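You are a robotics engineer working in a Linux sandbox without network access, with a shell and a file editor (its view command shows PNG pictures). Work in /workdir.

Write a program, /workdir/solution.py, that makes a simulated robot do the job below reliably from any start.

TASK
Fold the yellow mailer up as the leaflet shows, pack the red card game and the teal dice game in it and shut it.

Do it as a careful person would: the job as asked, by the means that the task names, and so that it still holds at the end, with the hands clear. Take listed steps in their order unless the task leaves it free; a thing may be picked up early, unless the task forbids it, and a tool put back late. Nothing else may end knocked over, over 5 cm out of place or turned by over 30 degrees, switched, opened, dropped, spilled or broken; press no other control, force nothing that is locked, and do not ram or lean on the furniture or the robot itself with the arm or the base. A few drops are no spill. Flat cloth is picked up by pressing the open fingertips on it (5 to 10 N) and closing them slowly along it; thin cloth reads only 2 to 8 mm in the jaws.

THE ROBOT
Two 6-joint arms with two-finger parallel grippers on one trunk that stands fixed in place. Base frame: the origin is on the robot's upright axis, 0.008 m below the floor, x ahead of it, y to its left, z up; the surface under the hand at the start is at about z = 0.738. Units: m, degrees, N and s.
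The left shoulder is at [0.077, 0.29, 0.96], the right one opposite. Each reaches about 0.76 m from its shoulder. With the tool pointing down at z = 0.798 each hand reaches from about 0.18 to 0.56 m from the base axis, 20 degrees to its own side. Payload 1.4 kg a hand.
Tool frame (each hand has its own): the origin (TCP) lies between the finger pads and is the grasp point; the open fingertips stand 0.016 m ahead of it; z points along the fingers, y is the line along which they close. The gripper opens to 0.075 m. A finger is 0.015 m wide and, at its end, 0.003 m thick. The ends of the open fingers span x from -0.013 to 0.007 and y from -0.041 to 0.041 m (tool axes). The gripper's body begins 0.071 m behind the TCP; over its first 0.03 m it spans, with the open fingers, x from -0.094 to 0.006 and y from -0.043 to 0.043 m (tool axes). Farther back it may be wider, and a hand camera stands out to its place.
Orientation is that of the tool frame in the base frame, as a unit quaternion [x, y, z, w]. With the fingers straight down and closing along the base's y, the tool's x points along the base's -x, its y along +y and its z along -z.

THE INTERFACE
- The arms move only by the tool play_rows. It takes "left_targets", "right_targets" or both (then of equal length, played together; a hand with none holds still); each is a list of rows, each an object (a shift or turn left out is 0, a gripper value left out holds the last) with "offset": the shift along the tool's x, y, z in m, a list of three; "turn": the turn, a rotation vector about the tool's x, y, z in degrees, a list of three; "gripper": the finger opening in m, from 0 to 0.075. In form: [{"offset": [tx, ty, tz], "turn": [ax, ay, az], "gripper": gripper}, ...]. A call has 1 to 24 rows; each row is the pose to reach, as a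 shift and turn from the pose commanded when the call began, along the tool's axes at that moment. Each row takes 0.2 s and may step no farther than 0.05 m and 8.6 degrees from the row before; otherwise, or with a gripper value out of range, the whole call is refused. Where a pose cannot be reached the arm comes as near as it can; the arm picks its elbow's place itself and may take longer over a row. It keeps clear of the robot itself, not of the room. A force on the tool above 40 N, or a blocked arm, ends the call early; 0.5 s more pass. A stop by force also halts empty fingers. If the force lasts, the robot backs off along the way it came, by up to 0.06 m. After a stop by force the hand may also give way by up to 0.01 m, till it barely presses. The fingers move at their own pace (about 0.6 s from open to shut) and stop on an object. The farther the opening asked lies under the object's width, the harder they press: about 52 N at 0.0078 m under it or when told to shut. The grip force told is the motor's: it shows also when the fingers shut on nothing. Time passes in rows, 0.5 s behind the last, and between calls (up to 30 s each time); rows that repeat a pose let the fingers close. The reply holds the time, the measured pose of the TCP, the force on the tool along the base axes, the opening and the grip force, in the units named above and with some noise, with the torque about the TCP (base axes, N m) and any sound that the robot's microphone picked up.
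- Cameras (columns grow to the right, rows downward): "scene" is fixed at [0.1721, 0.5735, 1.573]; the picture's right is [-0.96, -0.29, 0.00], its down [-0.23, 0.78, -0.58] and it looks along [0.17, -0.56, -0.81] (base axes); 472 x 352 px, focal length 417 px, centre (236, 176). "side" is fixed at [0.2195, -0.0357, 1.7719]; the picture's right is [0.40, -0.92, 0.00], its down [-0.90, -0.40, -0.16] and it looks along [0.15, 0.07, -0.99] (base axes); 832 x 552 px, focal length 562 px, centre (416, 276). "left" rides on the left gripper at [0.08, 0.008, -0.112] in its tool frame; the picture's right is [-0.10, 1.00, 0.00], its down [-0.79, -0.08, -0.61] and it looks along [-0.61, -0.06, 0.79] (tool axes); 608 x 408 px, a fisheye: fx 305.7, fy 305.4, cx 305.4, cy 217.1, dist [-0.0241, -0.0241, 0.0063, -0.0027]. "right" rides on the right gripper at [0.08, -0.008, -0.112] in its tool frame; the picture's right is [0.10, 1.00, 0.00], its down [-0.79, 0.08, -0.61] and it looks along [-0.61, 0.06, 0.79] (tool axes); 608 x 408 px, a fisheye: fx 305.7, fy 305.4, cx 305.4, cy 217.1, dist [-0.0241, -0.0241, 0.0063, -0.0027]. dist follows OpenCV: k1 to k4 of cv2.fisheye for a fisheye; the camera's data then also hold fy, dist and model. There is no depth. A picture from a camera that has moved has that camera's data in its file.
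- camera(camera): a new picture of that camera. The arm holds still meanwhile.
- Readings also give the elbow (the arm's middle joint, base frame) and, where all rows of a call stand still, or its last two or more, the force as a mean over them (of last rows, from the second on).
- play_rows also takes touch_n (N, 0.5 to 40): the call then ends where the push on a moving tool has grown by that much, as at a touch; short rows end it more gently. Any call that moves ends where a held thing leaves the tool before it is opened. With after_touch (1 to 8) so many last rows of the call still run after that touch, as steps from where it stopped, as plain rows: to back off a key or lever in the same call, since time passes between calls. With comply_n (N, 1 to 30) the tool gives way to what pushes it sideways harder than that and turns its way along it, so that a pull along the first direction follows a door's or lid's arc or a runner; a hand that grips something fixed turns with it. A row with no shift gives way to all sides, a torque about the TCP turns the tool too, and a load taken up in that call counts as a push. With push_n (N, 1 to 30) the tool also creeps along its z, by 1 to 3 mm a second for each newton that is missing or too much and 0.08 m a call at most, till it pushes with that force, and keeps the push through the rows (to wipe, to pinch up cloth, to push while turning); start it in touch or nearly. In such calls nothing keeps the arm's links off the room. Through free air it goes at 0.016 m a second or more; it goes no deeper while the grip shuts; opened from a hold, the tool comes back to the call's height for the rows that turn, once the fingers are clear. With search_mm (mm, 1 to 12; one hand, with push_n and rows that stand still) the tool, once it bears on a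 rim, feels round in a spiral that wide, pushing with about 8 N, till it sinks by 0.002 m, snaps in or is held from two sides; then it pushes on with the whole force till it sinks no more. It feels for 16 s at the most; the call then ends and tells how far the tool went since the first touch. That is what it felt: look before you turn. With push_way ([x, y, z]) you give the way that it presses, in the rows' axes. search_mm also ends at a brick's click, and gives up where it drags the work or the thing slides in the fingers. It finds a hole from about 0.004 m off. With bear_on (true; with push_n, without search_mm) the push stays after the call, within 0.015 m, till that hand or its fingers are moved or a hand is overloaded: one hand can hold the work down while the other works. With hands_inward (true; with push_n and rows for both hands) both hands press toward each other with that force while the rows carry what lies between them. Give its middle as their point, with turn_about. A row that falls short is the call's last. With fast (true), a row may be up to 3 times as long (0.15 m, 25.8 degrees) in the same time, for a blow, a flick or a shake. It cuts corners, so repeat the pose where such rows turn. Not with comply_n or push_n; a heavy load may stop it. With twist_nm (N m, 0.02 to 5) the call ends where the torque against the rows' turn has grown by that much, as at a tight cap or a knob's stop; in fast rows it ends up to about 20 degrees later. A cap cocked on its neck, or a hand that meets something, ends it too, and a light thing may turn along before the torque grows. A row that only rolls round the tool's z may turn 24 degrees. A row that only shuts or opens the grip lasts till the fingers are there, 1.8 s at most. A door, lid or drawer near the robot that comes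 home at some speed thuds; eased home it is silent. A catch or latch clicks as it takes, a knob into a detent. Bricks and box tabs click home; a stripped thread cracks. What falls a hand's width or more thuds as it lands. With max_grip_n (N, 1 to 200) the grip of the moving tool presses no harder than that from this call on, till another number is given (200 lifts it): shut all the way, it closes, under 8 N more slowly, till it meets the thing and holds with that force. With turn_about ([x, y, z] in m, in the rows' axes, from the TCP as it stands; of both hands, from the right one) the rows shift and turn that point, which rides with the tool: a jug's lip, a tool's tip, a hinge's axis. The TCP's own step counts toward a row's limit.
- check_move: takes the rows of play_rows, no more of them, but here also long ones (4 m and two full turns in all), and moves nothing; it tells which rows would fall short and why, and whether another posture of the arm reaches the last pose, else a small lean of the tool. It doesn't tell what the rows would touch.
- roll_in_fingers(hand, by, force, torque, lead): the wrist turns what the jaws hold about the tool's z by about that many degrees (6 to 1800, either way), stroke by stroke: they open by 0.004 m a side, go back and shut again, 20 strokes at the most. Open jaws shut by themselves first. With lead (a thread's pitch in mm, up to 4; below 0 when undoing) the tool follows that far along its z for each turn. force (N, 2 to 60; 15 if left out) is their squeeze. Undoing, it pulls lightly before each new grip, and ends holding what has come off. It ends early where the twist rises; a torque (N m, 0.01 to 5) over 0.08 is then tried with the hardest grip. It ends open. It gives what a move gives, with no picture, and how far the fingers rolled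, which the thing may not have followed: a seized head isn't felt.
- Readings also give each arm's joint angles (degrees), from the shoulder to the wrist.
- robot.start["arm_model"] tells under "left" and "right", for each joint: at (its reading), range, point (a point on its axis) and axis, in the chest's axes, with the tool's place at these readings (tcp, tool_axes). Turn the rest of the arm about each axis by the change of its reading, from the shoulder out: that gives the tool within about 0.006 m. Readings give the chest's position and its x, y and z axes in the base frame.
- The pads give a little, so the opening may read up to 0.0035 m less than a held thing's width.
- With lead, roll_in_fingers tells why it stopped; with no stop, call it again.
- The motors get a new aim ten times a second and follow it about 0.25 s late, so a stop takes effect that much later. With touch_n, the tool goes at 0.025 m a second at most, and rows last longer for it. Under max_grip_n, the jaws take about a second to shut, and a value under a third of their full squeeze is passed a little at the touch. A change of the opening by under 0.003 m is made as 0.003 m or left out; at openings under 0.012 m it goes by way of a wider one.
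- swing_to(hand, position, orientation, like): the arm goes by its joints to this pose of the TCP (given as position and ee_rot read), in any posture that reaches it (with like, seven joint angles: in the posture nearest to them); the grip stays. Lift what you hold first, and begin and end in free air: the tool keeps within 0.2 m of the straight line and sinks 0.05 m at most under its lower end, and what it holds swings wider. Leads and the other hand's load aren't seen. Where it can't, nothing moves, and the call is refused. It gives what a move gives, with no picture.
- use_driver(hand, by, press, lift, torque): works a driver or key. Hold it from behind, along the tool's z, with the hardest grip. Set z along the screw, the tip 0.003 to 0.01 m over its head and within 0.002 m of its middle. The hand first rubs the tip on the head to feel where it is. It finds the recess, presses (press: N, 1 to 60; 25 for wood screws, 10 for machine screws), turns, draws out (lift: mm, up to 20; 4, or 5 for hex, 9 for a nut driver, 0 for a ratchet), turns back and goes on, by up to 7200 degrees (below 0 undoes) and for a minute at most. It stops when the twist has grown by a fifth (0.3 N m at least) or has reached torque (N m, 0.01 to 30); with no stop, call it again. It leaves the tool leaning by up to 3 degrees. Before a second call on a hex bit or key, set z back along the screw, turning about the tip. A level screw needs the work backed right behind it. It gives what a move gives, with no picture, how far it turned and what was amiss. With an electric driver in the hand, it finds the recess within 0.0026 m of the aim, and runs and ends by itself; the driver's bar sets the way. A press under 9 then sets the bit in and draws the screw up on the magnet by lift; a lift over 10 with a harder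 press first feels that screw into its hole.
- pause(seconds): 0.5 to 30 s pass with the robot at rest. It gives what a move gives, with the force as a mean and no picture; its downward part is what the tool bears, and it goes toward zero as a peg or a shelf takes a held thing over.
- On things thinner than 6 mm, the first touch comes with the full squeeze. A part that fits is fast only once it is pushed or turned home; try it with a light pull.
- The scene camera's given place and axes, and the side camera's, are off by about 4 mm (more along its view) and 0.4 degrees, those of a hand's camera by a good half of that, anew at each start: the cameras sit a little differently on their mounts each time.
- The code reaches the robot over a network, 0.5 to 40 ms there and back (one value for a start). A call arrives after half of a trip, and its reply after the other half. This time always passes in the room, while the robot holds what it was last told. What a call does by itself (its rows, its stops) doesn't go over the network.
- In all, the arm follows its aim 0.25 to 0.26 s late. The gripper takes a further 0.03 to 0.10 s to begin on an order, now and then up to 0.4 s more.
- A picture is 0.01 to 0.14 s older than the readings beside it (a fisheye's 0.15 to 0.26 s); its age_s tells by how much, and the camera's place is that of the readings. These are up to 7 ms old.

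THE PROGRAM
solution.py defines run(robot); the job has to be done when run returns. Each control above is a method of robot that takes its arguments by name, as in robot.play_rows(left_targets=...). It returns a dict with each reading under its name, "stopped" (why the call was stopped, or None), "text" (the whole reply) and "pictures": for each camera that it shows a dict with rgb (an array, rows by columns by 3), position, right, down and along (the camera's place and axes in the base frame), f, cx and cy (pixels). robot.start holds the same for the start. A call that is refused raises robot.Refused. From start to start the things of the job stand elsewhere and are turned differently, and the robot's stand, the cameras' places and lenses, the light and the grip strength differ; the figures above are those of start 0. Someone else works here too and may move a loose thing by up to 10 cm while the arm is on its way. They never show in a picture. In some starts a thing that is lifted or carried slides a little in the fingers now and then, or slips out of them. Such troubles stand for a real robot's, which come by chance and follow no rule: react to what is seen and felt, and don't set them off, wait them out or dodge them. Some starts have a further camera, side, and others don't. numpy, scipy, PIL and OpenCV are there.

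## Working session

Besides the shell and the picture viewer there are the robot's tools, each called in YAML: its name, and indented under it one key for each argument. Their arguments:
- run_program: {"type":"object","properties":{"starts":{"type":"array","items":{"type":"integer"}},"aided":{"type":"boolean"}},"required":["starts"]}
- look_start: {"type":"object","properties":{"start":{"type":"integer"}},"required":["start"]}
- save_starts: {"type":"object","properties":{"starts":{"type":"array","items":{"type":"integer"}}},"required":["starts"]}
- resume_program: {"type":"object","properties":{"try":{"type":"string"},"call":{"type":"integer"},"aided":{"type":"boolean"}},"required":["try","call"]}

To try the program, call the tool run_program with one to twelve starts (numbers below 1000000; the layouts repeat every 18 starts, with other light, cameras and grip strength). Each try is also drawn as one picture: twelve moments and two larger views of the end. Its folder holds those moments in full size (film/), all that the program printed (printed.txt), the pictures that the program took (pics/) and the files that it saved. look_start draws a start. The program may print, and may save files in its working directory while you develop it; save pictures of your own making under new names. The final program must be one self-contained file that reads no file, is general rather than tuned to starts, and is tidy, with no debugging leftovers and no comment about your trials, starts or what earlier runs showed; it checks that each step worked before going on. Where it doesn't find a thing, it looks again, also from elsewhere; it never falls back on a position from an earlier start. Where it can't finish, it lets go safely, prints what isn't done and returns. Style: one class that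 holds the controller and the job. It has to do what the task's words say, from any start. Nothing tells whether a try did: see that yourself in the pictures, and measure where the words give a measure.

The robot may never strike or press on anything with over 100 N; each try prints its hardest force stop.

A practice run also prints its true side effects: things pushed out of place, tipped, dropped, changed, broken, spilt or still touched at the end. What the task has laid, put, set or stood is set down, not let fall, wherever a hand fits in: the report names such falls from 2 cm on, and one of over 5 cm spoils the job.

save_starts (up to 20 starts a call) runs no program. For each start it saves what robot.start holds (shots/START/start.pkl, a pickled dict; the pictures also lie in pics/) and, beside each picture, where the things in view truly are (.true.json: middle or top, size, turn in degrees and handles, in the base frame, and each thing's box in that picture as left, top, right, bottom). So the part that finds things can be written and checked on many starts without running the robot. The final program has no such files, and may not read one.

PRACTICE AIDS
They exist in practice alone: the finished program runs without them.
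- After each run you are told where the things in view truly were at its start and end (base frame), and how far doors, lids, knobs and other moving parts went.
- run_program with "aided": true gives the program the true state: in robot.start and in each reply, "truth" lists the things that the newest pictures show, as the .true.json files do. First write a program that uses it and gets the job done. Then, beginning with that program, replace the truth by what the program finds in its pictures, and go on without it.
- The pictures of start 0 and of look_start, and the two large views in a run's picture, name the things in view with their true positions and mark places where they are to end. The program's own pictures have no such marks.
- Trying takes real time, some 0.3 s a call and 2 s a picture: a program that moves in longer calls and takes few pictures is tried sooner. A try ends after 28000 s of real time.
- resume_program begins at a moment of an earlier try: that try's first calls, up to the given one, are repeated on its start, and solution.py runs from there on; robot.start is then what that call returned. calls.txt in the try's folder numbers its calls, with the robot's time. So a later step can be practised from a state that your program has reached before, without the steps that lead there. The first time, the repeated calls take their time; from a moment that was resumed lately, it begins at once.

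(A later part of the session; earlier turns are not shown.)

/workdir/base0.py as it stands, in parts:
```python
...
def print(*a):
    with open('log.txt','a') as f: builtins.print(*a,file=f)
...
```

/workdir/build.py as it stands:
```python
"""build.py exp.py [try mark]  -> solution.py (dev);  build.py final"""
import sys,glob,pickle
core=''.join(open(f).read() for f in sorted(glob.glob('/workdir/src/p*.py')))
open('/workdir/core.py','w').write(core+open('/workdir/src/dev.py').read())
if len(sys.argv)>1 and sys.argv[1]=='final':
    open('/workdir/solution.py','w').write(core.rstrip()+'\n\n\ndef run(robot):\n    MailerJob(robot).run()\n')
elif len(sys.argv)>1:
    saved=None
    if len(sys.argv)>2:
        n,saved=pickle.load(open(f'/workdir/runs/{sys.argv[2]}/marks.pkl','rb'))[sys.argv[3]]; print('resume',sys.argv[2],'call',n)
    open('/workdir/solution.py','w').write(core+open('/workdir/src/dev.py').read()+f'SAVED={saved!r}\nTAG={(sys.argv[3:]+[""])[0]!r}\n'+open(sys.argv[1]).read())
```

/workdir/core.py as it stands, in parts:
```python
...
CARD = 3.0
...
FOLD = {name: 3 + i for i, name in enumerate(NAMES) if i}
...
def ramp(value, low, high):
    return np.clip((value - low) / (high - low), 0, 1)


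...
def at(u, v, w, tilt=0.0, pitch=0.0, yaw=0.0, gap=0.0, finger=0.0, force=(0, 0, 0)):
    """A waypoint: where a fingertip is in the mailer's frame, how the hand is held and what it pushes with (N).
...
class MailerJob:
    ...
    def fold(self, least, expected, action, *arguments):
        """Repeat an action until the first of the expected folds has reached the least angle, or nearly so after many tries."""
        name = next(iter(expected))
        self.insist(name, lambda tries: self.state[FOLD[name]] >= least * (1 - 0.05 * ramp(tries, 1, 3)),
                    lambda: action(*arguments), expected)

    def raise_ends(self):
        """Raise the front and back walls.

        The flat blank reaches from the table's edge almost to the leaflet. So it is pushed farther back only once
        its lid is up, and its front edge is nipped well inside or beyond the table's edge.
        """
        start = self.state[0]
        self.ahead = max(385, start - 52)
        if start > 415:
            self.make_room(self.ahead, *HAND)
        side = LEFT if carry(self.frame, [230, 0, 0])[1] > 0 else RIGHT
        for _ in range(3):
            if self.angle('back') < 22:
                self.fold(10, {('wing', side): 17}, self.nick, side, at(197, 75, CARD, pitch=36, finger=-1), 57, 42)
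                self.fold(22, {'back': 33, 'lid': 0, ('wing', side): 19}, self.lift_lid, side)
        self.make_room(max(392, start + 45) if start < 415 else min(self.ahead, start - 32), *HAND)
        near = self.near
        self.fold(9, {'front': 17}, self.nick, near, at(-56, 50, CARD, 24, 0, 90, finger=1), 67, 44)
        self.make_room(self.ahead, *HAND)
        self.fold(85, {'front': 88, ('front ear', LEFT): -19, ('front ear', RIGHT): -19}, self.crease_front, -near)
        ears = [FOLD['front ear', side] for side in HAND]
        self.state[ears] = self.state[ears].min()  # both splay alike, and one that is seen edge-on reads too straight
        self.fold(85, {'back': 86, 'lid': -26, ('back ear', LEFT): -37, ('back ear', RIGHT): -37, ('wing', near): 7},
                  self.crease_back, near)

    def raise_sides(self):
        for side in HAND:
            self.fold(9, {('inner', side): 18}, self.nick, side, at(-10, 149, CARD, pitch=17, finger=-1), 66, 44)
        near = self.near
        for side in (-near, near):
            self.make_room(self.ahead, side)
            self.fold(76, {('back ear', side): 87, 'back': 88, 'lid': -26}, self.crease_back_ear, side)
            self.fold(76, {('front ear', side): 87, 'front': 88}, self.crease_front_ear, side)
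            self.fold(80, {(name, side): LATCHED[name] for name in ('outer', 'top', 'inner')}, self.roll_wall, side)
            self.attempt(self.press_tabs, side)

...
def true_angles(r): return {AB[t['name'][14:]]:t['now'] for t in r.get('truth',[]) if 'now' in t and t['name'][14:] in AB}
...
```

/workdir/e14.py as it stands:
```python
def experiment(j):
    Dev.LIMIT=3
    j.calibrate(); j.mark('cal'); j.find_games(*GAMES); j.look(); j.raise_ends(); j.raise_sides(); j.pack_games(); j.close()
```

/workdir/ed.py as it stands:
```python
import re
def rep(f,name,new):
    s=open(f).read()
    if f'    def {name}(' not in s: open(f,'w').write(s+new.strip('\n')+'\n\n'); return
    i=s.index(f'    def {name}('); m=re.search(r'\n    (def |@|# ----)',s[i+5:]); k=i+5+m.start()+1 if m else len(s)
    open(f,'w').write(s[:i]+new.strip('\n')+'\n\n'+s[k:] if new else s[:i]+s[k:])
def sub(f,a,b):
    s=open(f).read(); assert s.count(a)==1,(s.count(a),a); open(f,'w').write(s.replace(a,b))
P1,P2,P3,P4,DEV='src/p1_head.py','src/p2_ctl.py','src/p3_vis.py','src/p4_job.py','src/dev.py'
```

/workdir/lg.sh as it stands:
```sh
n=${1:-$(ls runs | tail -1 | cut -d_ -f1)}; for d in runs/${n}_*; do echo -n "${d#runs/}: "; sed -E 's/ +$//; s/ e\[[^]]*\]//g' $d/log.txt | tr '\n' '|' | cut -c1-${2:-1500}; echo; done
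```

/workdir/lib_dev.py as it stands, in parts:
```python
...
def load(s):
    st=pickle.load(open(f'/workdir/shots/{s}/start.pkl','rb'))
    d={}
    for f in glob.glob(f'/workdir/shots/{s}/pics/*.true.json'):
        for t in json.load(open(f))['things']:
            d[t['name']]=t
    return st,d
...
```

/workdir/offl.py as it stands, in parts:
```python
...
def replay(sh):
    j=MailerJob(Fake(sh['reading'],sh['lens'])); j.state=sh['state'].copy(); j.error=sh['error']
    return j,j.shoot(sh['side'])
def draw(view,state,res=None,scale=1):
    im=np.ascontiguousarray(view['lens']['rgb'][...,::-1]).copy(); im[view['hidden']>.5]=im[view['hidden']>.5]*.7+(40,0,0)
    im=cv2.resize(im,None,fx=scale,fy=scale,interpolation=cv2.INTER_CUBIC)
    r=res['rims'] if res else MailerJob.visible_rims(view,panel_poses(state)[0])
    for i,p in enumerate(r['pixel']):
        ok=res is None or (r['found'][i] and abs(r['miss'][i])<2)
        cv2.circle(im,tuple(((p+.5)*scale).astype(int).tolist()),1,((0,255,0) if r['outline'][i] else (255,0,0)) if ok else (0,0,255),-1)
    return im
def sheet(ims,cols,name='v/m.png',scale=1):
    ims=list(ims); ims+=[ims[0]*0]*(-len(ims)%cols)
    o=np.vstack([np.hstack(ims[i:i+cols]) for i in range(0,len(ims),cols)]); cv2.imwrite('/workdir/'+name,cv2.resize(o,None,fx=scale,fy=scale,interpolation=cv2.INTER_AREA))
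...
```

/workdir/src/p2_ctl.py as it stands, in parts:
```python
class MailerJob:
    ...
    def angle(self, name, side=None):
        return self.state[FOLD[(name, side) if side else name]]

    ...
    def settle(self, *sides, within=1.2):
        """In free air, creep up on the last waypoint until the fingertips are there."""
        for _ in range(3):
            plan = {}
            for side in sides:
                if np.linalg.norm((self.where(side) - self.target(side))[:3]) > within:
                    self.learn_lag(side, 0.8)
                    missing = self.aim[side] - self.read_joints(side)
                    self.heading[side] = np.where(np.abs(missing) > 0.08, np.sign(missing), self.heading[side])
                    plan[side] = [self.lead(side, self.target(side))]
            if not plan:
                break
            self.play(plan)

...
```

```bash
cd /workdir && cat > /tmp/a.py <<'E'
from ed import *
sub(P4,"least * (1 - 0.05 * ramp(tries, 1, 3))","least - 4 * ramp(tries, 1, 3)")
sub(P4,"""        for _ in range(3):
            if self.angle('back') < 22:
                self.fold(10, {('wing', side): 17}, self.nick, side, at(197, 75, CARD, pitch=36, finger=-1), 57, 42)
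                self.fold(22, {'back': 33, 'lid': 0, ('wing', side): 19}, self.lift_lid, side)
""","""        self.fold(12, {('wing', side): 17}, self.nick, side, at(197, 75, CARD, pitch=36, finger=-1), 57, 42)
        self.fold(24, {'back': 33, 'lid': 0, ('wing', side): 19}, self.lift_lid, side)
""")
sub(P4,"self.fold(9, {'front'","self.fold(11, {'front'")
sub(P4,"self.fold(9, {('inner'","self.fold(12, {('inner'")
E
PYTHONPATH=. python /tmp/a.py; python build.py; python tr.py 077_start29 420 428 -1 | cut -c1-100; python - <<'E'
import pickle
for r,a in(('077_start29',423),('077_start30',513),('077_start35',461),('077_start18',412)):
    print(r,[(x['n'],x['h'],[round(f) for f in x['ft']]) for x in pickle.load(open(f'runs/{r}/trace.pkl','rb')) if a-24<x['n']<a+9 and x['force'][2]<-19])
E
```

```text
Lo90 [395.3   5.8 726.1   3.5]
420 l -5 73 32 1 26 -1 e -1 5 -2 F 0 2 -3 g32 M=386 8 729 4 0
421 l -4 71 24 0 26 -1 e 0 2 -1 F 0 2 -2 g32 Lt=91
422 l -1 64 25 2 25 0 e 4 -10 5 F 0 0 0 g32 Li=65 Lt=87
426 l 0 85 24 0 24 0 e 4 -1 5 F 0 0 0 g9 Li=108 Lt=72
426 r 23 20 7 38 20 90 e -2 0 -1 F 0 0 -20 g0
426 l 0 85 24 0 24 0 e 4 -1 5 F 0 0 0 g9
427 l 0 84 22 0 24 0 e 4 -1 3 F 0 0 0 g10
428 l 0 86 8 1 25 0 e 5 2 2 F 0 8 -13 g11 Li=100 Lt=80
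428 r 24 19 7 38 20 91 e -1 -1 0 F 0 5 -20 g0
077_start29 [(403, -1, [0, -1, 25]), (426, -1, [-2, -1, 25]), (428, -1, [-3, 5, 25]), (429, -1, [-3, -3, 24])]
077_start30 [(494, 1, [0, 0, 26]), (516, 1, [-3, 2, 25]), (521, 1, [-5, -3, 31]), (521, 1, [-5, -3, 31])]
077_start35 [(442, 1, [-1, 3, 27]), (464, 1, [-3, 2, 26]), (466, 1, [-2, -6, 26]), (467, 1, [-4, 2, 25])]
077_start18 [(394, -1, [1, 1, 23]), (420, -1, [-5, 0, 30]), (420, -1, [-5, 0, 30])]
```

```bash
cd /workdir; python build.py e14.py; cp -r src src_081
```

```text
(no output)
```

run_program:
  starts: [2,5,6,33,37,39,40,46]
  aided: true

```text
start 2: the program ran to its end; ended at 989 s after 628 calls; force stops 2, the hardest at 40 N; side effects: none; picture: runs/081_start2/film.png
truly, at the start (base frame, m): yellow mailer middle [0.448, 0.007, 0.741], turned -97.0 degrees; red card game middle [0.501, 0.255, 0.751], turned -3.0 degrees; yellow mailer inside top [0.452, 0.006, 0.743], turned -97.0 degrees; teal dice game middle [0.508, -0.324, 0.752], turned -93.0 degrees; yellow mailer left inner wall middle [0.469, 0.194, 0.741], turned to 0.0 degrees (shut 90.0, open 0.0); yellow mailer right inner wall middle [0.426, -0.18, 0.741], turned to 0.0 degrees (shut 90.0, open 0.0); yellow mailer left wall top middle [0.465, 0.162, 0.741], turned to 0.0 degrees (shut 90.0, open 0.0); yellow mailer left front ear middle [0.369, 0.135, 0.741], turned to -0.0 degrees (shut 90.0, open 0.0); yellow mailer right wall top middle [0.43, -0.148, 0.741], turned to 0.0 degrees (shut 90.0, open 0.0)
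truly, at the end (base frame, m): yellow mailer middle [0.397, -0.004, 0.741], turned -94.0 degrees; red card game middle [0.405, 0.029, 0.754], turned -4.0 degrees; yellow mailer inside top [0.401, -0.005, 0.743], turned -94.0 degrees; teal dice game middle [0.402, -0.038, 0.755], turned 177.0 degrees; yellow mailer right wall top middle [0.391, -0.094, 0.801], turned to 80.8 degrees (shut 90.0, open 0.0); yellow mailer left wall top middle [0.403, 0.086, 0.801], turned to 80.2 degrees (shut 90.0, open 0.0); yellow mailer right lid wing middle [0.392, -0.086, 0.776], turned to 89.0 degrees (shut 90.0, open 0.0); yellow mailer right outer wall middle [0.391, -0.098, 0.771], turned to 89.6 degrees (shut 90.0, open 0.0); yellow mailer right inner wall middle [0.392, -0.09, 0.772], turned to 98.4 degrees (shut 90.0, open 0.0); yellow mailer left front ear middle [0.367, 0.088, 0.77], turned to 89.6 degrees (shut 90.0, open 0.0); yellow mailer right back ear middle [0.426, -0.096, 0.769], turned to 89.6 degrees (shut 90.0, open 0.0); yellow mailer right front ear middle [0.356, -0.092, 0.77], turned to 89.6 degrees (shut 90.0, open 0.0); yellow mailer left lid wing middle [0.402, 0.077, 0.776], turned to 92.4 degrees (shut 90.0, open 0.0); yellow mailer left inner wall middle [0.403, 0.082, 0.772], turned to 99.0 degrees (shut 90.0, open 0.0); yellow mailer left outer wall middle [0.403, 0.089, 0.771], turned to 89.6 degrees (shut 90.0, open 0.0); yellow mailer lid middle [0.398, -0.004, 0.798], turned to 91.5 degrees (shut 90.0, open 0.0)
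truly, parts that move: yellow mailer left inner wall turns from 90 (shut) to 0 (open) degrees: 0 at the start, 0 to 109.4 on the way, 99 at the end; yellow mailer right inner wall turns from 90 (shut) to 0 (open) degrees: 0 at the start, 0 to 108.6 on the way, 98.4 at the end; yellow mailer left wall top turns from 90 (shut) to 0 (open) degrees: 0 at the start, -1.9 to 89.1 on the way, 80.2 at the end; yellow mailer left front ear turns from 90 (shut) to 0 (open) degrees: -0 at the start, -39.3 to 167.3 on the way, 89.6 at the end; yellow mailer right wall top turns from 90 (shut) to 0 (open) degrees: 0 at the start, -1.4 to 98.1 on the way, 80.8 at the end; yellow mailer left outer wall turns from 90 (shut) to 0 (open) degrees: 0 at the start, -0.5 to 90.5 on the way, 89.6 at the end; yellow mailer front wall turns from 90 (shut) to 0 (open) degrees: 0 at the start, 0 to 149.8 on the way, 89.3 at the end; yellow mailer left back ear turns from 90 (shut) to 0 (open) degrees: 0 at the start, -78.6 to 166.8 on the way, 89.6 at the end

start 5: the program ran to its end; ended at 978 s after 611 calls; force stops 1, the hardest at 40 N; side effects: none; picture: runs/081_start5/film.png
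truly, at the start (base frame, m): yellow mailer middle [0.422, -0.061, 0.724], turned -93.0 degrees; red card game middle [0.533, 0.273, 0.734], turned -158.0 degrees; yellow mailer inside top [0.426, -0.061, 0.726], turned -93.0 degrees; teal dice game middle [0.478, -0.402, 0.735], turned -83.0 degrees; yellow mailer right front ear middle [0.323, -0.174, 0.724], turned to -0.0 degrees (shut 90.0, open 0.0); yellow mailer right outer wall middle [0.414, -0.184, 0.724], turned to 0.0 degrees (shut 90.0, open 0.0); yellow mailer right wall top middle [0.412, -0.217, 0.724], turned to 0.0 degrees (shut 90.0, open 0.0); yellow mailer right inner wall middle [0.41, -0.249, 0.724], turned to 0.0 degrees (shut 90.0, open 0.0); yellow mailer front wall middle [0.329, -0.055, 0.724], turned to 0.0 degrees (shut 90.0, open 0.0); yellow mailer right back ear middle [0.507, -0.185, 0.724], turned to 0.0 degrees (shut 90.0, open 0.0); yellow mailer back wall middle [0.515, -0.067, 0.724], turned to -0.0 degrees (shut 90.0, open 0.0); yellow mailer left front ear middle [0.337, 0.063, 0.724], turned to -0.0 degrees (shut 90.0, open 0.0); yellow mailer right lid wing middle [0.602, -0.176, 0.724], turned to 0.0 degrees (shut 90.0, open 0.0); yellow mailer left outer wall middle [0.429, 0.062, 0.724], turned to 0.0 degrees (shut 90.0, open 0.0); yellow mailer lid middle [0.607, -0.072, 0.724], turned to -0.0 degrees (shut 90.0, open 0.0); yellow mailer left wall top middle [0.431, 0.095, 0.724], turned to 0.0 degrees (shut 90.0, open 0.0)
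truly, at the end (base frame, m): yellow mailer middle [0.378, 0.001, 0.724], turned -95.0 degrees; red card game middle [0.385, 0.034, 0.737], turned 175.0 degrees; yellow mailer inside top [0.382, 0.001, 0.726], turned -95.0 degrees; teal dice game middle [0.376, -0.034, 0.738], turned -3.0 degrees; yellow mailer right wall top middle [0.37, -0.089, 0.784], turned to 81.1 degrees (shut 90.0, open 0.0); yellow mailer left wall top middle [0.386, 0.091, 0.784], turned to 80.8 degrees (shut 90.0, open 0.0); yellow mailer left front ear middle [0.35, 0.094, 0.753], turned to 89.6 degrees (shut 90.0, open 0.0); yellow mailer right lid wing middle [0.37, -0.08, 0.759], turned to 93.0 degrees (shut 90.0, open 0.0); yellow mailer right outer wall middle [0.369, -0.092, 0.754], turned to 89.6 degrees (shut 90.0, open 0.0); yellow mailer right inner wall middle [0.37, -0.085, 0.756], turned to 98.1 degrees (shut 90.0, open 0.0); yellow mailer right back ear middle [0.404, -0.092, 0.752], turned to 89.6 degrees (shut 90.0, open 0.0); yellow mailer left lid wing middle [0.385, 0.082, 0.759], turned to 91.4 degrees (shut 90.0, open 0.0); yellow mailer right front ear middle [0.334, -0.086, 0.753], turned to 89.6 degrees (shut 90.0, open 0.0); yellow mailer left inner wall middle [0.385, 0.087, 0.756], turned to 98.4 degrees (shut 90.0, open 0.0); yellow mailer left outer wall middle [0.386, 0.094, 0.754], turned to 89.6 degrees (shut 90.0, open 0.0); yellow mailer lid middle [0.378, 0.001, 0.781], turned to 91.2 degrees (shut 90.0, open 0.0)
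truly, parts that move: yellow mailer right front ear turns from 90 (shut) to 0 (open) degrees: -0 at the start, -31 to 171 on the way, 89.6 at the end; yellow mailer right outer wall turns from 90 (shut) to 0 (open) degrees: 0 at the start, -0.5 to 90.5 on the way, 89.6 at the end; yellow mailer right wall top turns from 90 (shut) to 0 (open) degrees: 0 at the start, -1.2 to 98.2 on the way, 81.1 at the end; yellow mailer right inner wall turns from 90 (shut) to 0 (open) degrees: 0 at the start, -0.1 to 106.9 on the way, 98.1 at the end; yellow mailer front wall turns from 90 (shut) to 0 (open) degrees: 0 at the start, -0.1 to 147.7 on the way, 89.3 at the end; yellow mailer right back ear turns from 90 (shut) to 0 (open) degrees: 0 at the start, -78 to 168.3 on the way, 89.6 at the end; yellow mailer back wall turns from 90 (shut) to 0 (open) degrees: -0 at the start, -0 to 140.3 on the way, 90.9 at the end; yellow mailer left front ear turns from 90 (shut) to 0 (open) degrees: -0 at the start, -31 to 168.8 on the way, 89.6 at the end

start 6: the program ran to its end; ended at 1140 s after 711 calls; force stops 1, the hardest at 40 N; side effects: none; picture: runs/081_start6/film.png
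truly, at the start (base frame, m): yellow mailer middle [0.453, -0.159, 0.727], turned -103.0 degrees; red card game middle [0.563, 0.219, 0.736], turned -160.0 degrees; yellow mailer inside top [0.456, -0.16, 0.728], turned -103.0 degrees; teal dice game middle [0.493, -0.415, 0.737], turned -110.0 degrees; yellow mailer right inner wall middle [0.411, -0.343, 0.727], turned to 0.0 degrees (shut 90.0, open 0.0); yellow mailer right wall top middle [0.419, -0.311, 0.727], turned to 0.0 degrees (shut 90.0, open 0.0); yellow mailer right front ear middle [0.337, -0.255, 0.727], turned to -0.0 degrees (shut 90.0, open 0.0); yellow mailer right outer wall middle [0.426, -0.279, 0.727], turned to 0.0 degrees (shut 90.0, open 0.0); yellow mailer right back ear middle [0.517, -0.295, 0.727], turned to 0.0 degrees (shut 90.0, open 0.0)
truly, at the end (base frame, m): yellow mailer middle [0.394, 0.003, 0.727], turned -92.0 degrees; red card game middle [0.395, 0.036, 0.739], turned 178.0 degrees; yellow mailer inside top [0.398, 0.003, 0.728], turned -92.0 degrees; teal dice game middle [0.398, -0.03, 0.74], turned 178.0 degrees; yellow mailer right wall top middle [0.391, -0.087, 0.786], turned to 81.7 degrees (shut 90.0, open 0.0); yellow mailer left wall top middle [0.397, 0.093, 0.786], turned to 81.1 degrees (shut 90.0, open 0.0); yellow mailer right lid wing middle [0.391, -0.078, 0.762], turned to 91.8 degrees (shut 90.0, open 0.0); yellow mailer right outer wall middle [0.39, -0.09, 0.756], turned to 89.6 degrees (shut 90.0, open 0.0); yellow mailer left front ear middle [0.361, 0.094, 0.755], turned to 89.6 degrees (shut 90.0, open 0.0); yellow mailer right inner wall middle [0.391, -0.083, 0.758], turned to 97.5 degrees (shut 90.0, open 0.0); yellow mailer right back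 ear middle [0.426, -0.088, 0.755], turned to 89.6 degrees (shut 90.0, open 0.0); yellow mailer left lid wing middle [0.396, 0.085, 0.762], turned to 89.8 degrees (shut 90.0, open 0.0); yellow mailer right front ear middle [0.355, -0.086, 0.755], turned to 89.6 degrees (shut 90.0, open 0.0); yellow mailer left outer wall middle [0.397, 0.097, 0.756], turned to 89.6 degrees (shut 90.0, open 0.0); yellow mailer left inner wall middle [0.396, 0.09, 0.758], turned to 98.1 degrees (shut 90.0, open 0.0); yellow mailer lid middle [0.394, 0.003, 0.784], turned to 91.5 degrees (shut 90.0, open 0.0)
truly, parts that move: yellow mailer right inner wall turns from 90 (shut) to 0 (open) degrees: 0 at the start, -0.1 to 109.8 on the way, 97.5 at the end; yellow mailer right wall top turns from 90 (shut) to 0 (open) degrees: 0 at the start, -1.3 to 94.5 on the way, 81.7 at the end; yellow mailer right front ear turns from 90 (shut) to 0 (open) degrees: -0 at the start, -64 to 171.5 on the way, 89.6 at the end; yellow mailer right outer wall turns from 90 (shut) to 0 (open) degrees: 0 at the start, -0.1 to 90.5 on the way, 89.6 at the end; yellow mailer right back ear turns from 90 (shut) to 0 (open) degrees: 0 at the start, -77.7 to 168.8 on the way, 89.6 at the end; yellow mailer left inner wall turns from 90 (shut) to 0 (open) degrees: 0 at the start, 0 to 109.9 on the way, 98.1 at the end; yellow mailer left front ear turns from 90 (shut) to 0 (open) degrees: -0 at the start, -64 to 167.3 on the way, 89.6 at the end; yellow mailer left wall top turns from 90 (shut) to 0 (open) degrees: 0 at the start, -1.4 to 98.1 on the way, 81.1 at the end

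start 33: the program ran to its end; ended at 675 s after 443 calls; force stops 0; side effects: none; picture: runs/081_start33/film.png
truly, at the start (base frame, m): yellow mailer middle [0.302, -0.163, 0.731], turned -89.0 degrees; red card game middle [0.454, 0.216, 0.741], turned -172.0 degrees; yellow mailer inside top [0.306, -0.163, 0.733], turned -89.0 degrees; teal dice game middle [0.364, -0.436, 0.742], turned 93.0 degrees; yellow mailer right outer wall middle [0.303, -0.286, 0.731], turned to 0.0 degrees (shut 90.0, open 0.0); yellow mailer right wall top middle [0.303, -0.319, 0.731], turned to 0.0 degrees (shut 90.0, open 0.0); yellow mailer right inner wall middle [0.304, -0.351, 0.731], turned to 0.0 degrees (shut 90.0, open 0.0); yellow mailer right back ear middle [0.395, -0.281, 0.731], turned to 0.0 degrees (shut 90.0, open 0.0); yellow mailer right front ear middle [0.211, -0.283, 0.731], turned to 0.0 degrees (shut 90.0, open 0.0); yellow mailer back wall middle [0.396, -0.162, 0.731], turned to -0.0 degrees (shut 90.0, open 0.0); yellow mailer front wall middle [0.209, -0.164, 0.731], turned to 0.0 degrees (shut 90.0, open 0.0); yellow mailer right lid wing middle [0.49, -0.265, 0.731], turned to 0.0 degrees (shut 90.0, open 0.0); yellow mailer lid middle [0.487, -0.162, 0.731], turned to -0.0 degrees (shut 90.0, open 0.0); yellow mailer left outer wall middle [0.301, -0.04, 0.731], turned to 0.0 degrees (shut 90.0, open 0.0); yellow mailer left back ear middle [0.393, -0.044, 0.731], turned to 0.0 degrees (shut 90.0, open 0.0); yellow mailer left front ear middle [0.209, -0.046, 0.731], turned to -0.0 degrees (shut 90.0, open 0.0)
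truly, at the end (base frame, m): yellow mailer middle [0.393, -0.071, 0.731], turned -97.0 degrees; red card game middle [0.454, 0.216, 0.741], turned -172.0 degrees; yellow mailer inside top [0.397, -0.072, 0.733], turned -97.0 degrees; teal dice game middle [0.364, -0.436, 0.742], turned 93.0 degrees; yellow mailer right lid wing middle [0.482, -0.186, 0.845], turned to 10.4 degrees (shut 90.0, open 0.0); yellow mailer right front ear middle [0.302, -0.177, 0.759], turned to -27.4 degrees (shut 90.0, open 0.0); yellow mailer left inner wall middle [0.405, 0.03, 0.794], turned to 69.2 degrees (shut 90.0, open 0.0); yellow mailer left wall top middle [0.408, 0.058, 0.781], turned to 39.4 degrees (shut 90.0, open 0.0); yellow mailer left lid wing middle [0.509, 0.02, 0.843], turned to 0.0 degrees (shut 90.0, open 0.0); yellow mailer lid middle [0.496, -0.083, 0.842], turned to -29.0 degrees (shut 90.0, open 0.0); yellow mailer front wall middle [0.329, -0.064, 0.76], turned to 88.1 degrees (shut 90.0, open 0.0); yellow mailer right outer wall middle [0.379, -0.193, 0.731], turned to 0.3 degrees (shut 90.0, open 0.0); yellow mailer left outer wall middle [0.406, 0.04, 0.754], turned to 51.8 degrees (shut 90.0, open 0.0); yellow mailer left front ear middle [0.368, 0.024, 0.76], turned to 86.0 degrees (shut 90.0, open 0.0); yellow mailer right wall top middle [0.375, -0.226, 0.731], turned to -1.2 degrees (shut 90.0, open 0.0); yellow mailer right inner wall middle [0.371, -0.257, 0.739], turned to 17.2 degrees (shut 90.0, open 0.0)
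truly, parts that move: yellow mailer right outer wall turns from 90 (shut) to 0 (open) degrees: 0 at the start, -0.1 to 0.4 on the way, 0.3 at the end; yellow mailer right wall top turns from 90 (shut) to 0 (open) degrees: 0 at the start, -1.4 to 0.4 on the way, -1.2 at the end; yellow mailer right inner wall turns from 90 (shut) to 0 (open) degrees: 0 at the start, -0.3 to 46 on the way, 17.2 at the end; yellow mailer right back ear turns from 90 (shut) to 0 (open) degrees: 0 at the start, -77.4 to 0.1 on the way, -38.8 at the end; yellow mailer right front ear turns from 90 (shut) to 0 (open) degrees: 0 at the start, -57.1 to 0 on the way, -27.4 at the end; yellow mailer back wall turns from 90 (shut) to 0 (open) degrees: -0 at the start, -0 to 157.2 on the way, 85.2 at the end; yellow mailer front wall turns from 90 (shut) to 0 (open) degrees: 0 at the start, 0 to 154.5 on the way, 88.1 at the end; yellow mailer right lid wing turns from 90 (shut) to 0 (open) degrees: 0 at the start, 0 to 55.7 on the way, 10.4 at the end

start 37: the program ran to its end; ended at 1000 s after 642 calls; force stops 0; side effects: none; picture: runs/081_start37/film.png
truly, at the start (base frame, m): yellow mailer middle [0.399, 0.039, 0.734], turned -83.0 degrees; red card game middle [0.463, 0.343, 0.743], turned -125.0 degrees; yellow mailer inside top [0.403, 0.04, 0.735], turned -83.0 degrees; teal dice game middle [0.468, -0.292, 0.744], turned -99.0 degrees; yellow mailer left outer wall middle [0.384, 0.162, 0.734], turned to 0.0 degrees (shut 90.0, open 0.0); yellow mailer left wall top middle [0.38, 0.194, 0.734], turned to 0.0 degrees (shut 90.0, open 0.0); yellow mailer left inner wall middle [0.376, 0.226, 0.734], turned to 0.0 degrees (shut 90.0, open 0.0);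 yellow mailer left front ear middle [0.293, 0.146, 0.734], turned to -0.0 degrees (shut 90.0, open 0.0); yellow mailer left back ear middle [0.476, 0.168, 0.734], turned to 0.0 degrees (shut 90.0, open 0.0); yellow mailer front wall middle [0.306, 0.028, 0.734], turned to 0.0 degrees (shut 90.0, open 0.0); yellow mailer back wall middle [0.492, 0.05, 0.734], turned to -0.0 degrees (shut 90.0, open 0.0); yellow mailer right front ear middle [0.321, -0.089, 0.734], turned to -0.0 degrees (shut 90.0, open 0.0); yellow mailer left lid wing middle [0.572, 0.165, 0.734], turned to 0.0 degrees (shut 90.0, open 0.0); yellow mailer right outer wall middle [0.413, -0.083, 0.734], turned to 0.0 degrees (shut 90.0, open 0.0); yellow mailer lid middle [0.583, 0.061, 0.734], turned to 0.0 degrees (shut 90.0, open 0.0); yellow mailer right wall top middle [0.417, -0.115, 0.734], turned to 0.0 degrees (shut 90.0, open 0.0)
truly, at the end (base frame, m): yellow mailer middle [0.392, 0.006, 0.734], turned -88.0 degrees; red card game middle [0.393, 0.038, 0.746], turned -179.0 degrees; yellow mailer inside top [0.396, 0.006, 0.735], turned -88.0 degrees; teal dice game middle [0.399, -0.027, 0.747], turned -178.0 degrees; yellow mailer right wall top middle [0.394, -0.084, 0.793], turned to 79.9 degrees (shut 90.0, open 0.0); yellow mailer left wall top middle [0.389, 0.096, 0.793], turned to 81.9 degrees (shut 90.0, open 0.0); yellow mailer left front ear middle [0.353, 0.095, 0.762], turned to 89.6 degrees (shut 90.0, open 0.0); yellow mailer left lid wing middle [0.39, 0.087, 0.769], turned to 91.7 degrees (shut 90.0, open 0.0); yellow mailer right lid wing middle [0.394, -0.076, 0.769], turned to 91.2 degrees (shut 90.0, open 0.0); yellow mailer right outer wall middle [0.394, -0.088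, 0.763], turned to 89.6 degrees (shut 90.0, open 0.0); yellow mailer right inner wall middle [0.394, -0.081, 0.765], turned to 99.3 degrees (shut 90.0, open 0.0); yellow mailer left outer wall middle [0.389, 0.099, 0.763], turned to 89.6 degrees (shut 90.0, open 0.0); yellow mailer left inner wall middle [0.389, 0.092, 0.765], turned to 97.4 degrees (shut 90.0, open 0.0); yellow mailer right front ear middle [0.359, -0.085, 0.762], turned to 89.6 degrees (shut 90.0, open 0.0); yellow mailer lid middle [0.393, 0.006, 0.791], turned to 91.5 degrees (shut 90.0, open 0.0); yellow mailer left back ear middle [0.424, 0.097, 0.762], turned to 89.6 degrees (shut 90.0, open 0.0)
truly, parts that move: yellow mailer left outer wall turns from 90 (shut) to 0 (open) degrees: 0 at the start, -0.1 to 90.5 on the way, 89.6 at the end; yellow mailer left wall top turns from 90 (shut) to 0 (open) degrees: 0 at the start, -1.4 to 98.2 on the way, 81.9 at the end; yellow mailer left inner wall turns from 90 (shut) to 0 (open) degrees: 0 at the start, -0.1 to 104.8 on the way, 97.4 at the end; yellow mailer left front ear turns from 90 (shut) to 0 (open) degrees: -0 at the start, -68.8 to 171.4 on the way, 89.6 at the end; yellow mailer left back ear turns from 90 (shut) to 0 (open) degrees: 0 at the start, -78 to 170.4 on the way, 89.6 at the end; yellow mailer front wall turns from 90 (shut) to 0 (open) degrees: 0 at the start, 0 to 158 on the way, 89.4 at the end; yellow mailer back wall turns from 90 (shut) to 0 (open) degrees: -0 at the start, -0 to 162.5 on the way, 90.6 at the end; yellow mailer right front ear turns from 90 (shut) to 0 (open) degrees: -0 at the start, -68.8 to 167.2 on the way, 89.6 at the end

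start 39: the program ran to its end; ended at 1045 s after 645 calls; force stops 2, the hardest at 40 N; side effects: none; picture: runs/081_start39/film.png
truly, at the start (base frame, m): yellow mailer middle [0.369, -0.066, 0.733], turned -104.0 degrees; red card game middle [0.392, 0.307, 0.743], turned 127.0 degrees; yellow mailer inside top [0.372, -0.067, 0.735], turned -104.0 degrees; teal dice game middle [0.482, -0.372, 0.744], turned -94.0 degrees; yellow mailer left front ear middle [0.307, 0.071, 0.733], turned to -0.0 degrees (shut 90.0, open 0.0); yellow mailer front wall middle [0.278, -0.044, 0.733], turned to 0.0 degrees (shut 90.0, open 0.0); yellow mailer left outer wall middle [0.398, 0.053, 0.733], turned to 0.0 degrees (shut 90.0, open 0.0); yellow mailer left wall top middle [0.405, 0.085, 0.733], turned to 0.0 degrees (shut 90.0, open 0.0); yellow mailer left inner wall middle [0.413, 0.117, 0.733], turned to 0.0 degrees (shut 90.0, open 0.0); yellow mailer left back ear middle [0.486, 0.027, 0.733], turned to 0.0 degrees (shut 90.0, open 0.0); yellow mailer right front ear middle [0.251, -0.159, 0.733], turned to -0.0 degrees (shut 90.0, open 0.0); yellow mailer back wall middle [0.46, -0.088, 0.733], turned to -0.0 degrees (shut 90.0, open 0.0); yellow mailer right outer wall middle [0.339, -0.186, 0.733], turned to 0.0 degrees (shut 90.0, open 0.0); yellow mailer right wall top middle [0.332, -0.218, 0.733], turned to 0.0 degrees (shut 90.0, open 0.0); yellow mailer right inner wall middle [0.324, -0.249, 0.733], turned to 0.0 degrees (shut 90.0, open 0.0); yellow mailer right back ear middle [0.43, -0.203, 0.733], turned to 0.0 degrees (shut 90.0, open 0.0)
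truly, at the end (base frame, m): yellow mailer middle [0.381, 0.053, 0.733], turned -91.0 degrees; red card game middle [0.392, 0.084, 0.746], turned 179.0 degrees; teal dice game middle [0.387, 0.02, 0.747], turned -180.0 degrees; yellow mailer left wall top middle [0.382, 0.143, 0.793], turned to 81.9 degrees (shut 90.0, open 0.0); yellow mailer left front ear middle [0.346, 0.144, 0.762], turned to 89.6 degrees (shut 90.0, open 0.0); yellow mailer right inner wall middle [0.38, -0.129, 0.762], turned to 24.2 degrees (shut 90.0, open 0.0); yellow mailer left lid wing middle [0.382, 0.136, 0.768], turned to 89.0 degrees (shut 90.0, open 0.0); yellow mailer lid middle [0.382, 0.053, 0.79], turned to 91.1 degrees (shut 90.0, open 0.0); yellow mailer left inner wall middle [0.382, 0.14, 0.764], turned to 97.3 degrees (shut 90.0, open 0.0); yellow mailer left outer wall middle [0.382, 0.147, 0.763], turned to 89.6 degrees (shut 90.0, open 0.0); yellow mailer front wall middle [0.317, 0.054, 0.762], turned to 88.9 degrees (shut 90.0, open 0.0); yellow mailer tuck flap middle [0.32, 0.054, 0.761], turned to 88.5 degrees (shut 90.0, open 0.0); yellow mailer right wall top middle [0.38, -0.101, 0.745], turned to -1.5 degrees (shut 90.0, open 0.0); yellow mailer left back ear middle [0.417, 0.143, 0.761], turned to 89.6 degrees (shut 90.0, open 0.0); yellow mailer right lid wing middle [0.38, -0.029, 0.768], turned to 88.7 degrees (shut 90.0, open 0.0); yellow mailer right front ear middle [0.344, -0.037, 0.762], turned to 88.8 degrees (shut 90.0, open 0.0)
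truly, parts that move: yellow mailer left front ear turns from 90 (shut) to 0 (open) degrees: -0 at the start, -45.3 to 166.3 on the way, 89.6 at the end; yellow mailer front wall turns from 90 (shut) to 0 (open) degrees: 0 at the start, 0 to 151.1 on the way, 88.9 at the end; yellow mailer left outer wall turns from 90 (shut) to 0 (open) degrees: 0 at the start, -0.8 to 90.5 on the way, 89.6 at the end; yellow mailer left wall top turns from 90 (shut) to 0 (open) degrees: 0 at the start, -1.8 to 98.2 on the way, 81.9 at the end; yellow mailer left inner wall turns from 90 (shut) to 0 (open) degrees: 0 at the start, 0 to 104.8 on the way, 97.3 at the end; yellow mailer left back ear turns from 90 (shut) to 0 (open) degrees: 0 at the start, -78.3 to 170.9 on the way, 89.6 at the end; yellow mailer right front ear turns from 90 (shut) to 0 (open) degrees: -0 at the start, -45.3 to 172 on the way, 88.8 at the end; yellow mailer back wall turns from 90 (shut) to 0 (open) degrees: -0 at the start, -0 to 152.1 on the way, 91 at the end

start 40: the program ran to its end; ended at 1032 s after 656 calls; force stops 0; side effects: none; picture: runs/081_start40/film.png
truly, at the start (base frame, m): yellow mailer middle [0.307, 0.066, 0.724], turned -93.0 degrees; red card game middle [0.342, 0.428, 0.733], turned -91.0 degrees; yellow mailer inside top [0.311, 0.066, 0.725], turned -93.0 degrees; teal dice game middle [0.405, -0.222, 0.734], turned 178.0 degrees; yellow mailer left wall top middle [0.316, 0.221, 0.724], turned to 0.0 degrees (shut 90.0, open 0.0); yellow mailer left inner wall middle [0.318, 0.254, 0.724], turned to 0.0 degrees (shut 90.0, open 0.0); yellow mailer left outer wall middle [0.314, 0.189, 0.724], turned to 0.0 degrees (shut 90.0, open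 0.0); yellow mailer left front ear middle [0.222, 0.189, 0.724], turned to -0.0 degrees (shut 90.0, open 0.0); yellow mailer right outer wall middle [0.3, -0.057, 0.724], turned to 0.0 degrees (shut 90.0, open 0.0); yellow mailer left back ear middle [0.406, 0.179, 0.724], turned to 0.0 degrees (shut 90.0, open 0.0); yellow mailer right wall top middle [0.298, -0.09, 0.724], turned to 0.0 degrees (shut 90.0, open 0.0); yellow mailer right front ear middle [0.208, -0.047, 0.724], turned to -0.0 degrees (shut 90.0, open 0.0); yellow mailer right inner wall middle [0.296, -0.122, 0.724], turned to 0.0 degrees (shut 90.0, open 0.0); yellow mailer right back ear middle [0.392, -0.058, 0.724], turned to 0.0 degrees (shut 90.0, open 0.0); yellow mailer front wall middle [0.214, 0.071, 0.724], turned to 0.0 degrees (shut 90.0, open 0.0); yellow mailer back wall middle [0.401, 0.06, 0.724], turned to -0.0 degrees (shut 90.0, open 0.0)
truly, at the end (base frame, m): yellow mailer middle [0.38, 0.009, 0.724], turned -88.0 degrees; red card game middle [0.382, 0.041, 0.736], turned -177.0 degrees; teal dice game middle [0.388, -0.027, 0.737], turned -177.0 degrees; yellow mailer right wall top middle [0.384, -0.081, 0.784], turned to 80.6 degrees (shut 90.0, open 0.0); yellow mailer left wall top middle [0.376, 0.099, 0.784], turned to 79.7 degrees (shut 90.0, open 0.0); yellow mailer left front ear middle [0.341, 0.097, 0.753], turned to 89.6 degrees (shut 90.0, open 0.0); yellow mailer right lid wing middle [0.383, -0.073, 0.759], turned to 89.1 degrees (shut 90.0, open 0.0); yellow mailer right outer wall middle [0.384, -0.085, 0.754], turned to 89.6 degrees (shut 90.0, open 0.0); yellow mailer right inner wall middle [0.384, -0.077, 0.755], turned to 98.6 degrees (shut 90.0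, open 0.0); yellow mailer left lid wing middle [0.376, 0.09, 0.759], turned to 91.3 degrees (shut 90.0, open 0.0); yellow mailer left outer wall middle [0.376, 0.102, 0.754], turned to 89.6 degrees (shut 90.0, open 0.0); yellow mailer left inner wall middle [0.376, 0.095, 0.755], turned to 99.5 degrees (shut 90.0, open 0.0); yellow mailer right front ear middle [0.348, -0.083, 0.753], turned to 89.6 degrees (shut 90.0, open 0.0); yellow mailer right back ear middle [0.419, -0.08, 0.752], turned to 89.6 degrees (shut 90.0, open 0.0); yellow mailer lid middle [0.381, 0.009, 0.781], turned to 91.0 degrees (shut 90.0, open 0.0); yellow mailer left back ear middle [0.411, 0.1, 0.752], turned to 89.6 degrees (shut 90.0, open 0.0)
truly, parts that move: yellow mailer left wall top turns from 90 (shut) to 0 (open) degrees: 0 at the start, -2.1 to 93.1 on the way, 79.7 at the end; yellow mailer left inner wall turns from 90 (shut) to 0 (open) degrees: 0 at the start, -0.1 to 110.2 on the way, 99.5 at the end; yellow mailer left outer wall turns from 90 (shut) to 0 (open) degrees: 0 at the start, -0.1 to 90.4 on the way, 89.6 at the end; yellow mailer left front ear turns from 90 (shut) to 0 (open) degrees: -0 at the start, -29.5 to 171 on the way, 89.6 at the end; yellow mailer right outer wall turns from 90 (shut) to 0 (open) degrees: 0 at the start, -0.5 to 90.4 on the way, 89.6 at the end; yellow mailer left back ear turns from 90 (shut) to 0 (open) degrees: 0 at the start, -78.7 to 169.9 on the way, 89.6 at the end; yellow mailer right wall top turns from 90 (shut) to 0 (open) degrees: 0 at the start, -1.3 to 98 on the way, 80.6 at the end; yellow mailer right front ear turns from 90 (shut) to 0 (open) degrees: -0 at the start, -29.5 to 164.6 on the way, 89.6 at the end

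start 46: the program ran to its end; ended at 118 s after 91 calls; force stops 0; side effects: none; picture: runs/081_start46/film.png
truly, at the start (base frame, m): yellow mailer middle [0.248, -0.092, 0.736], turned -97.0 degrees; red card game middle [0.355, 0.287, 0.745], turned -93.0 degrees; yellow mailer inside top [0.252, -0.093, 0.737], turned -97.0 degrees; teal dice game middle [0.326, -0.374, 0.746], turned -98.0 degrees; yellow mailer left inner wall middle [0.27, 0.095, 0.736], turned to 0.0 degrees (shut 90.0, open 0.0); yellow mailer right back ear middle [0.326, -0.22, 0.736], turned to 0.0 degrees (shut 90.0, open 0.0); yellow mailer left wall top middle [0.266, 0.063, 0.736], turned to 0.0 degrees (shut 90.0, open 0.0); yellow mailer right wall top middle [0.23, -0.247, 0.736], turned to 0.0 degrees (shut 90.0, open 0.0); yellow mailer right inner wall middle [0.227, -0.279, 0.736], turned to 0.0 degrees (shut 90.0, open 0.0); yellow mailer left back ear middle [0.354, 0.015, 0.736], turned to 0.0 degrees (shut 90.0, open 0.0); yellow mailer right outer wall middle [0.234, -0.214, 0.736], turned to 0.0 degrees (shut 90.0, open 0.0); yellow mailer left outer wall middle [0.262, 0.03, 0.736], turned to 0.0 degrees (shut 90.0, open 0.0); yellow mailer right lid wing middle [0.422, -0.217, 0.736], turned to 0.0 degrees (shut 90.0, open 0.0); yellow mailer left lid wing middle [0.446, -0.01, 0.736], turned to 0.0 degrees (shut 90.0, open 0.0); yellow mailer left front ear middle [0.17, 0.036, 0.736], turned to -0.0 degrees (shut 90.0, open 0.0); yellow mailer right front ear middle [0.143, -0.199, 0.736], turned to -0.0 degrees (shut 90.0, open 0.0)
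truly, at the end (base frame, m): yellow mailer middle [0.249, -0.095, 0.736], turned -97.0 degrees; red card game middle [0.355, 0.287, 0.745], turned -93.0 degrees; yellow mailer inside top [0.253, -0.095, 0.737], turned -97.0 degrees; teal dice game middle [0.326, -0.374, 0.746], turned -98.0 degrees; yellow mailer right lid wing middle [0.395, -0.216, 0.814], turned to 23.5 degrees (shut 90.0, open 0.0); yellow mailer right back ear middle [0.321, -0.223, 0.752], turned to 0.1 degrees (shut 90.0, open 0.0); yellow mailer back wall middle [0.337, -0.106, 0.753], turned to 34.7 degrees (shut 90.0, open 0.0); yellow mailer right outer wall middle [0.234, -0.217, 0.736], turned to 0.0 degrees (shut 90.0, open 0.0); yellow mailer lid middle [0.412, -0.115, 0.806], turned to 0.6 degrees (shut 90.0, open 0.0); yellow mailer right wall top middle [0.23, -0.25, 0.736], turned to -0.0 degrees (shut 90.0, open 0.0); yellow mailer left outer wall middle [0.264, 0.027, 0.736], turned to 0.0 degrees (shut 90.0, open 0.0); yellow mailer left wall top middle [0.268, 0.06, 0.736], turned to 0.0 degrees (shut 90.0, open 0.0); yellow mailer left inner wall middle [0.272, 0.092, 0.736], turned to 0.0 degrees (shut 90.0, open 0.0); yellow mailer left front ear middle [0.172, 0.034, 0.736], turned to 0.0 degrees (shut 90.0, open 0.0); yellow mailer left back ear middle [0.35, 0.012, 0.752], turned to 0.0 degrees (shut 90.0, open 0.0); yellow mailer right front ear middle [0.143, -0.201, 0.736], turned to 0.0 degrees (shut 90.0, open 0.0)
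truly, parts that move: yellow mailer left inner wall turns from 90 (shut) to 0 (open) degrees: 0 at the start, 0 to 0 on the way, 0 at the end; yellow mailer right back ear turns from 90 (shut) to 0 (open) degrees: 0 at the start, 0 to 0.1 on the way, 0.1 at the end; yellow mailer left wall top turns from 90 (shut) to 0 (open) degrees: 0 at the start, 0 to 0 on the way, 0 at the end; yellow mailer right wall top turns from 90 (shut) to 0 (open) degrees: 0 at the start, 0 to 0 on the way, -0 at the end; yellow mailer right inner wall turns from 90 (shut) to 0 (open) degrees: 0 at the start, 0 to 0 on the way, -0 at the end; yellow mailer left back ear turns from 90 (shut) to 0 (open) degrees: 0 at the start, 0 to 0 on the way, 0 at the end; yellow mailer right outer wall turns from 90 (shut) to 0 (open) degrees: 0 at the start, 0 to 0 on the way, 0 at the end; yellow mailer left outer wall turns from 90 (shut) to 0 (open) degrees: 0 at the start, 0 to 0 on the way, 0 at the end
```

```bash
cd /workdir && cat > lg2.sh <<'E'
./lg.sh $1 2500 | sed -E 's/END t.*//; s/[0-9]+ heard //g; s/STOP [0-9]+ . left the\|//g; s/click, click/cc/g; s/\|[0-9]+ /|/g; s/ ?at\[[^]]*\]d\[[^]]*\]/@/g; s/\[[-0-9 ]*\]m/m/g; s/ \[[-0-9. ]*\]//g; s/'"'"'//g'
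E
chmod +x lg2.sh; ./lg2.sh 081
```

```text
081_start2: fit 1.4 14 4|@|@|@|Rw=17|back=34|front=18|front=88|back=89|Li=18|Ri=23/18!@|Lbe=87|Lfe=88|STOP 321 r force|Lo=90|cc|@|Rbe=88|Rfe=88|STOP 453 l force|cc|Ro=90|@|{red} m1.1 m2.4|@|{red, teal} m1.9 m1.3|Lw=91@|Rw=86|tuck=61|lid=88|

081_start33: fit 1.3 14 2|@|Rw=8|Rw=22|back=34 Rw=28|@|@|front=17|front=90 Lfe=-1/-28! Rfe=-28|back=88|Li=17|Ri=23/17!|Lbe=86|Lfe=85|Lo=52 Lt=51/39! Li=58/68! ag0.93x4|Lo=52 Lt=55/39! Li=53/69! ag0.92x4|Lo=52 Lt=56/39! Li=53/69! ag0.94x4|EXC SystemError(halt Lo90) [experiment:1561, raise_sides:1421, fold:1387, insist:1528, insist:1377, attempt:584, act:1523]|

081_start37: fit 1.1 14 4|@|Lw=16|back=35|@|front=9|front=26|@|@|front=92 Lfe=-37 Rfe=-37|back=89|Li=17|Ri=22|Rbe=87|Rfe=85|cc|Ro=90|Lbe=88|Lfe=90|cc|Lo=90|@|{red} m0.7 m1.4|@|{red, teal} m1.4 m2.1|Lw=91|Rw=89|tuck=61|lid=87|

081_start39: fit 1.0 14 4|@|Rw=16|back=36|@|front=13|@|front=88 Lfe=-1/-21!|back=89|Li=18|STOP 219 r force|Ri=12|Ri=25|STOP 252 r force|Lbe=88|Lfe=86|cc|Lo=90|Rbe=88|Rfe=90|  FAIL Ro90 430 a side wall would not roll over [roll_wall]|Ro=44 Rt=37/1! Ri=5/37! ag0.88x4|  FAIL Ro90 459 a side wall would not roll over [roll_wall]|Ro=90 Rt=82/-0! Ri=98/31! ag0.69x2|ag0.69x2@|ag0.69x2@|{red} m0.7 m2.7|ag0.70x2@|{teal, red} m2.8 m2.5|Lw=88 ag0.68x2|Rw=87 ag0.67x2|tuck=62 ag0.71x2@|lid=94 ag0.68x2@|

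081_start40: fit 1.5 14 4|@|Lw=17|back=36|@|front=13|front=87|back=88|Li=17|Ri=23/18!|Rbe=88|Rfe=87|cc|Ro=90|@|@|@|Lbe=88|Lfe=86|cc|Lo=90|@|{red} m0.8 m0.8|@|{red, teal} m0.8 m2.6|Lw=90|Rw=87|tuck=61|lid=86|

081_start46: fit 1.2 14 2|@|Rw=16|back=1/35! Rw=16/24! ag0.30x6|EXC RuntimeError(the mailer was not recognised) [experiment:1561, raise_ends:1402, fold:1387, insist:1528, insist:1378, look:1509, look:912]|

081_start5: fit 1.3 14 4|@|@|Rw=17|back=35|front=18|@|front=86|back=87|Li=16|Ri=23/17!|Lbe=87|Lfe=85|cc|Lo=90|Rbe=88|Rfe=93|STOP 412 l force|cc|Ro=90|@|@|{red} m0.5 m1.6|@|{red, teal} m1.6 m1.3|Lw=92@|Rw=91|tuck=62|lid=89@|

081_start6: fit 1.0 13 2|@|@|@|Rw=8|Rw=23|back=34 Rw=28|front=16|@|front=91 Lfe=-2/-33! Rfe=-33|back=88|Li=17|Ri=22|Lbe=88|Lfe=84|STOP 359 r force|cc|Lo=90|@|@|Rbe=87|Rfe=94|cc|Ro=90|@|{red} m0.9 m1.1|  FAIL teal 557 a game is not in the fingers [pack]|@|{red} m1.3 m1.0|@|{teal, red} m1.0 m1.4|Lw=90@|Rw=89 ag0.75x2@|tuck=60 ag0.72x2|lid=93|
```

```bash
cd /workdir; cat ov.py | head -30; python - <<'E'
from offl import *
S=pickle.load(open('runs/081_start46/shots.pkl','rb')); ims=[]
print([(s['n'],s['tag']) for s in S[-10:]])
for sh in S[-8:-4]:
    j,v=replay(sh); st=j.state.copy()
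    for k,a in true_angles(sh).items(): st[FOLD[k]]=a
    ims+=[draw(v,st),cv2.cvtColor((v['yellow']*255).astype(np.uint8),cv2.COLOR_GRAY2BGR)]
sheet(ims,4,scale=.65)
E
```

```text
"""ov.py run:call[:t] ... : crops of the views of the look ending at that call, with the model overlay (t = true angles)"""
from core import *
import sys
class R:
    Refused=Exception
def job_for(sh):
    r=R(); r.start=sh['reading']; j=MailerJob(r); j.state=sh['state'].copy(); j.error=sh['error']; return j
def view_of(sh):
    j=job_for(sh); j.robot.camera=lambda camera:{'pictures':{camera:sh['lens']}}; return j.shoot(sh['side'])
def looks(run):
    S=pickle.load(open(f'runs/{run}/shots.pkl','rb')); G=[]
    for s in S:
        if 'expected' not in s: continue
        if G and s['n']-G[-1][-1]['n']<=5 and np.all(s['state']==G[-1][-1]['state']): G[-1].append(s)
        else: G.append([s])
    return G
if __name__=='__main__':
    rows=[]
    for a in sys.argv[1:]:
        run,n,*t=a.split(':'); g=[g for g in looks(run) if g[-1]['n']==int(n)][0]; V=[view_of(s) for s in g]; j=job_for(g[0]); st,ag=j.measure(V,g[0]['expected'] or {}); ims=[]
        print({short(k):round(st[FOLD[k]]) for k in g[0]['expected'] or {}},round(ag,2))
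        if t:
            for s in g:
                for k,x in true_angles(s).items(): st[FOLD[k]]=x
        _,res=j.align(V,st,np.zeros(20),VIEW_SLACK,(6,4,3))
        for v,r in list(zip(V,res))[:2]:
            im=cv2.resize(v['lens']['rgb'][:,:,::-1],None,fx=2,fy=2); P=r['rims']['pixel']
            for p,f,o in zip(P,r['rims']['found'],r['rims']['outline']): cv2.circle(im,tuple(np.round(2*p+.5).astype(int)),1,((0,160,0) if o else (255,0,0)) if f else (0,0,255),-1)
            c=np.clip(2*(P.min(0)+P.max(0))/2,[300,220],[916,596]).astype(int); ims.append(im[c[1]-220:c[1]+220,c[0]-300:c[0]+300])
        rows.append(np.hstack(ims))
[(41, 'cal'), (42, 'cal'), (59, 'Rw17'), (60, 'Rw17'), (82, 'back33'), (83, 'back33'), (86, 'back33'), (87, 'back33'), (90, 'back33'), (91, 'back33')]
```

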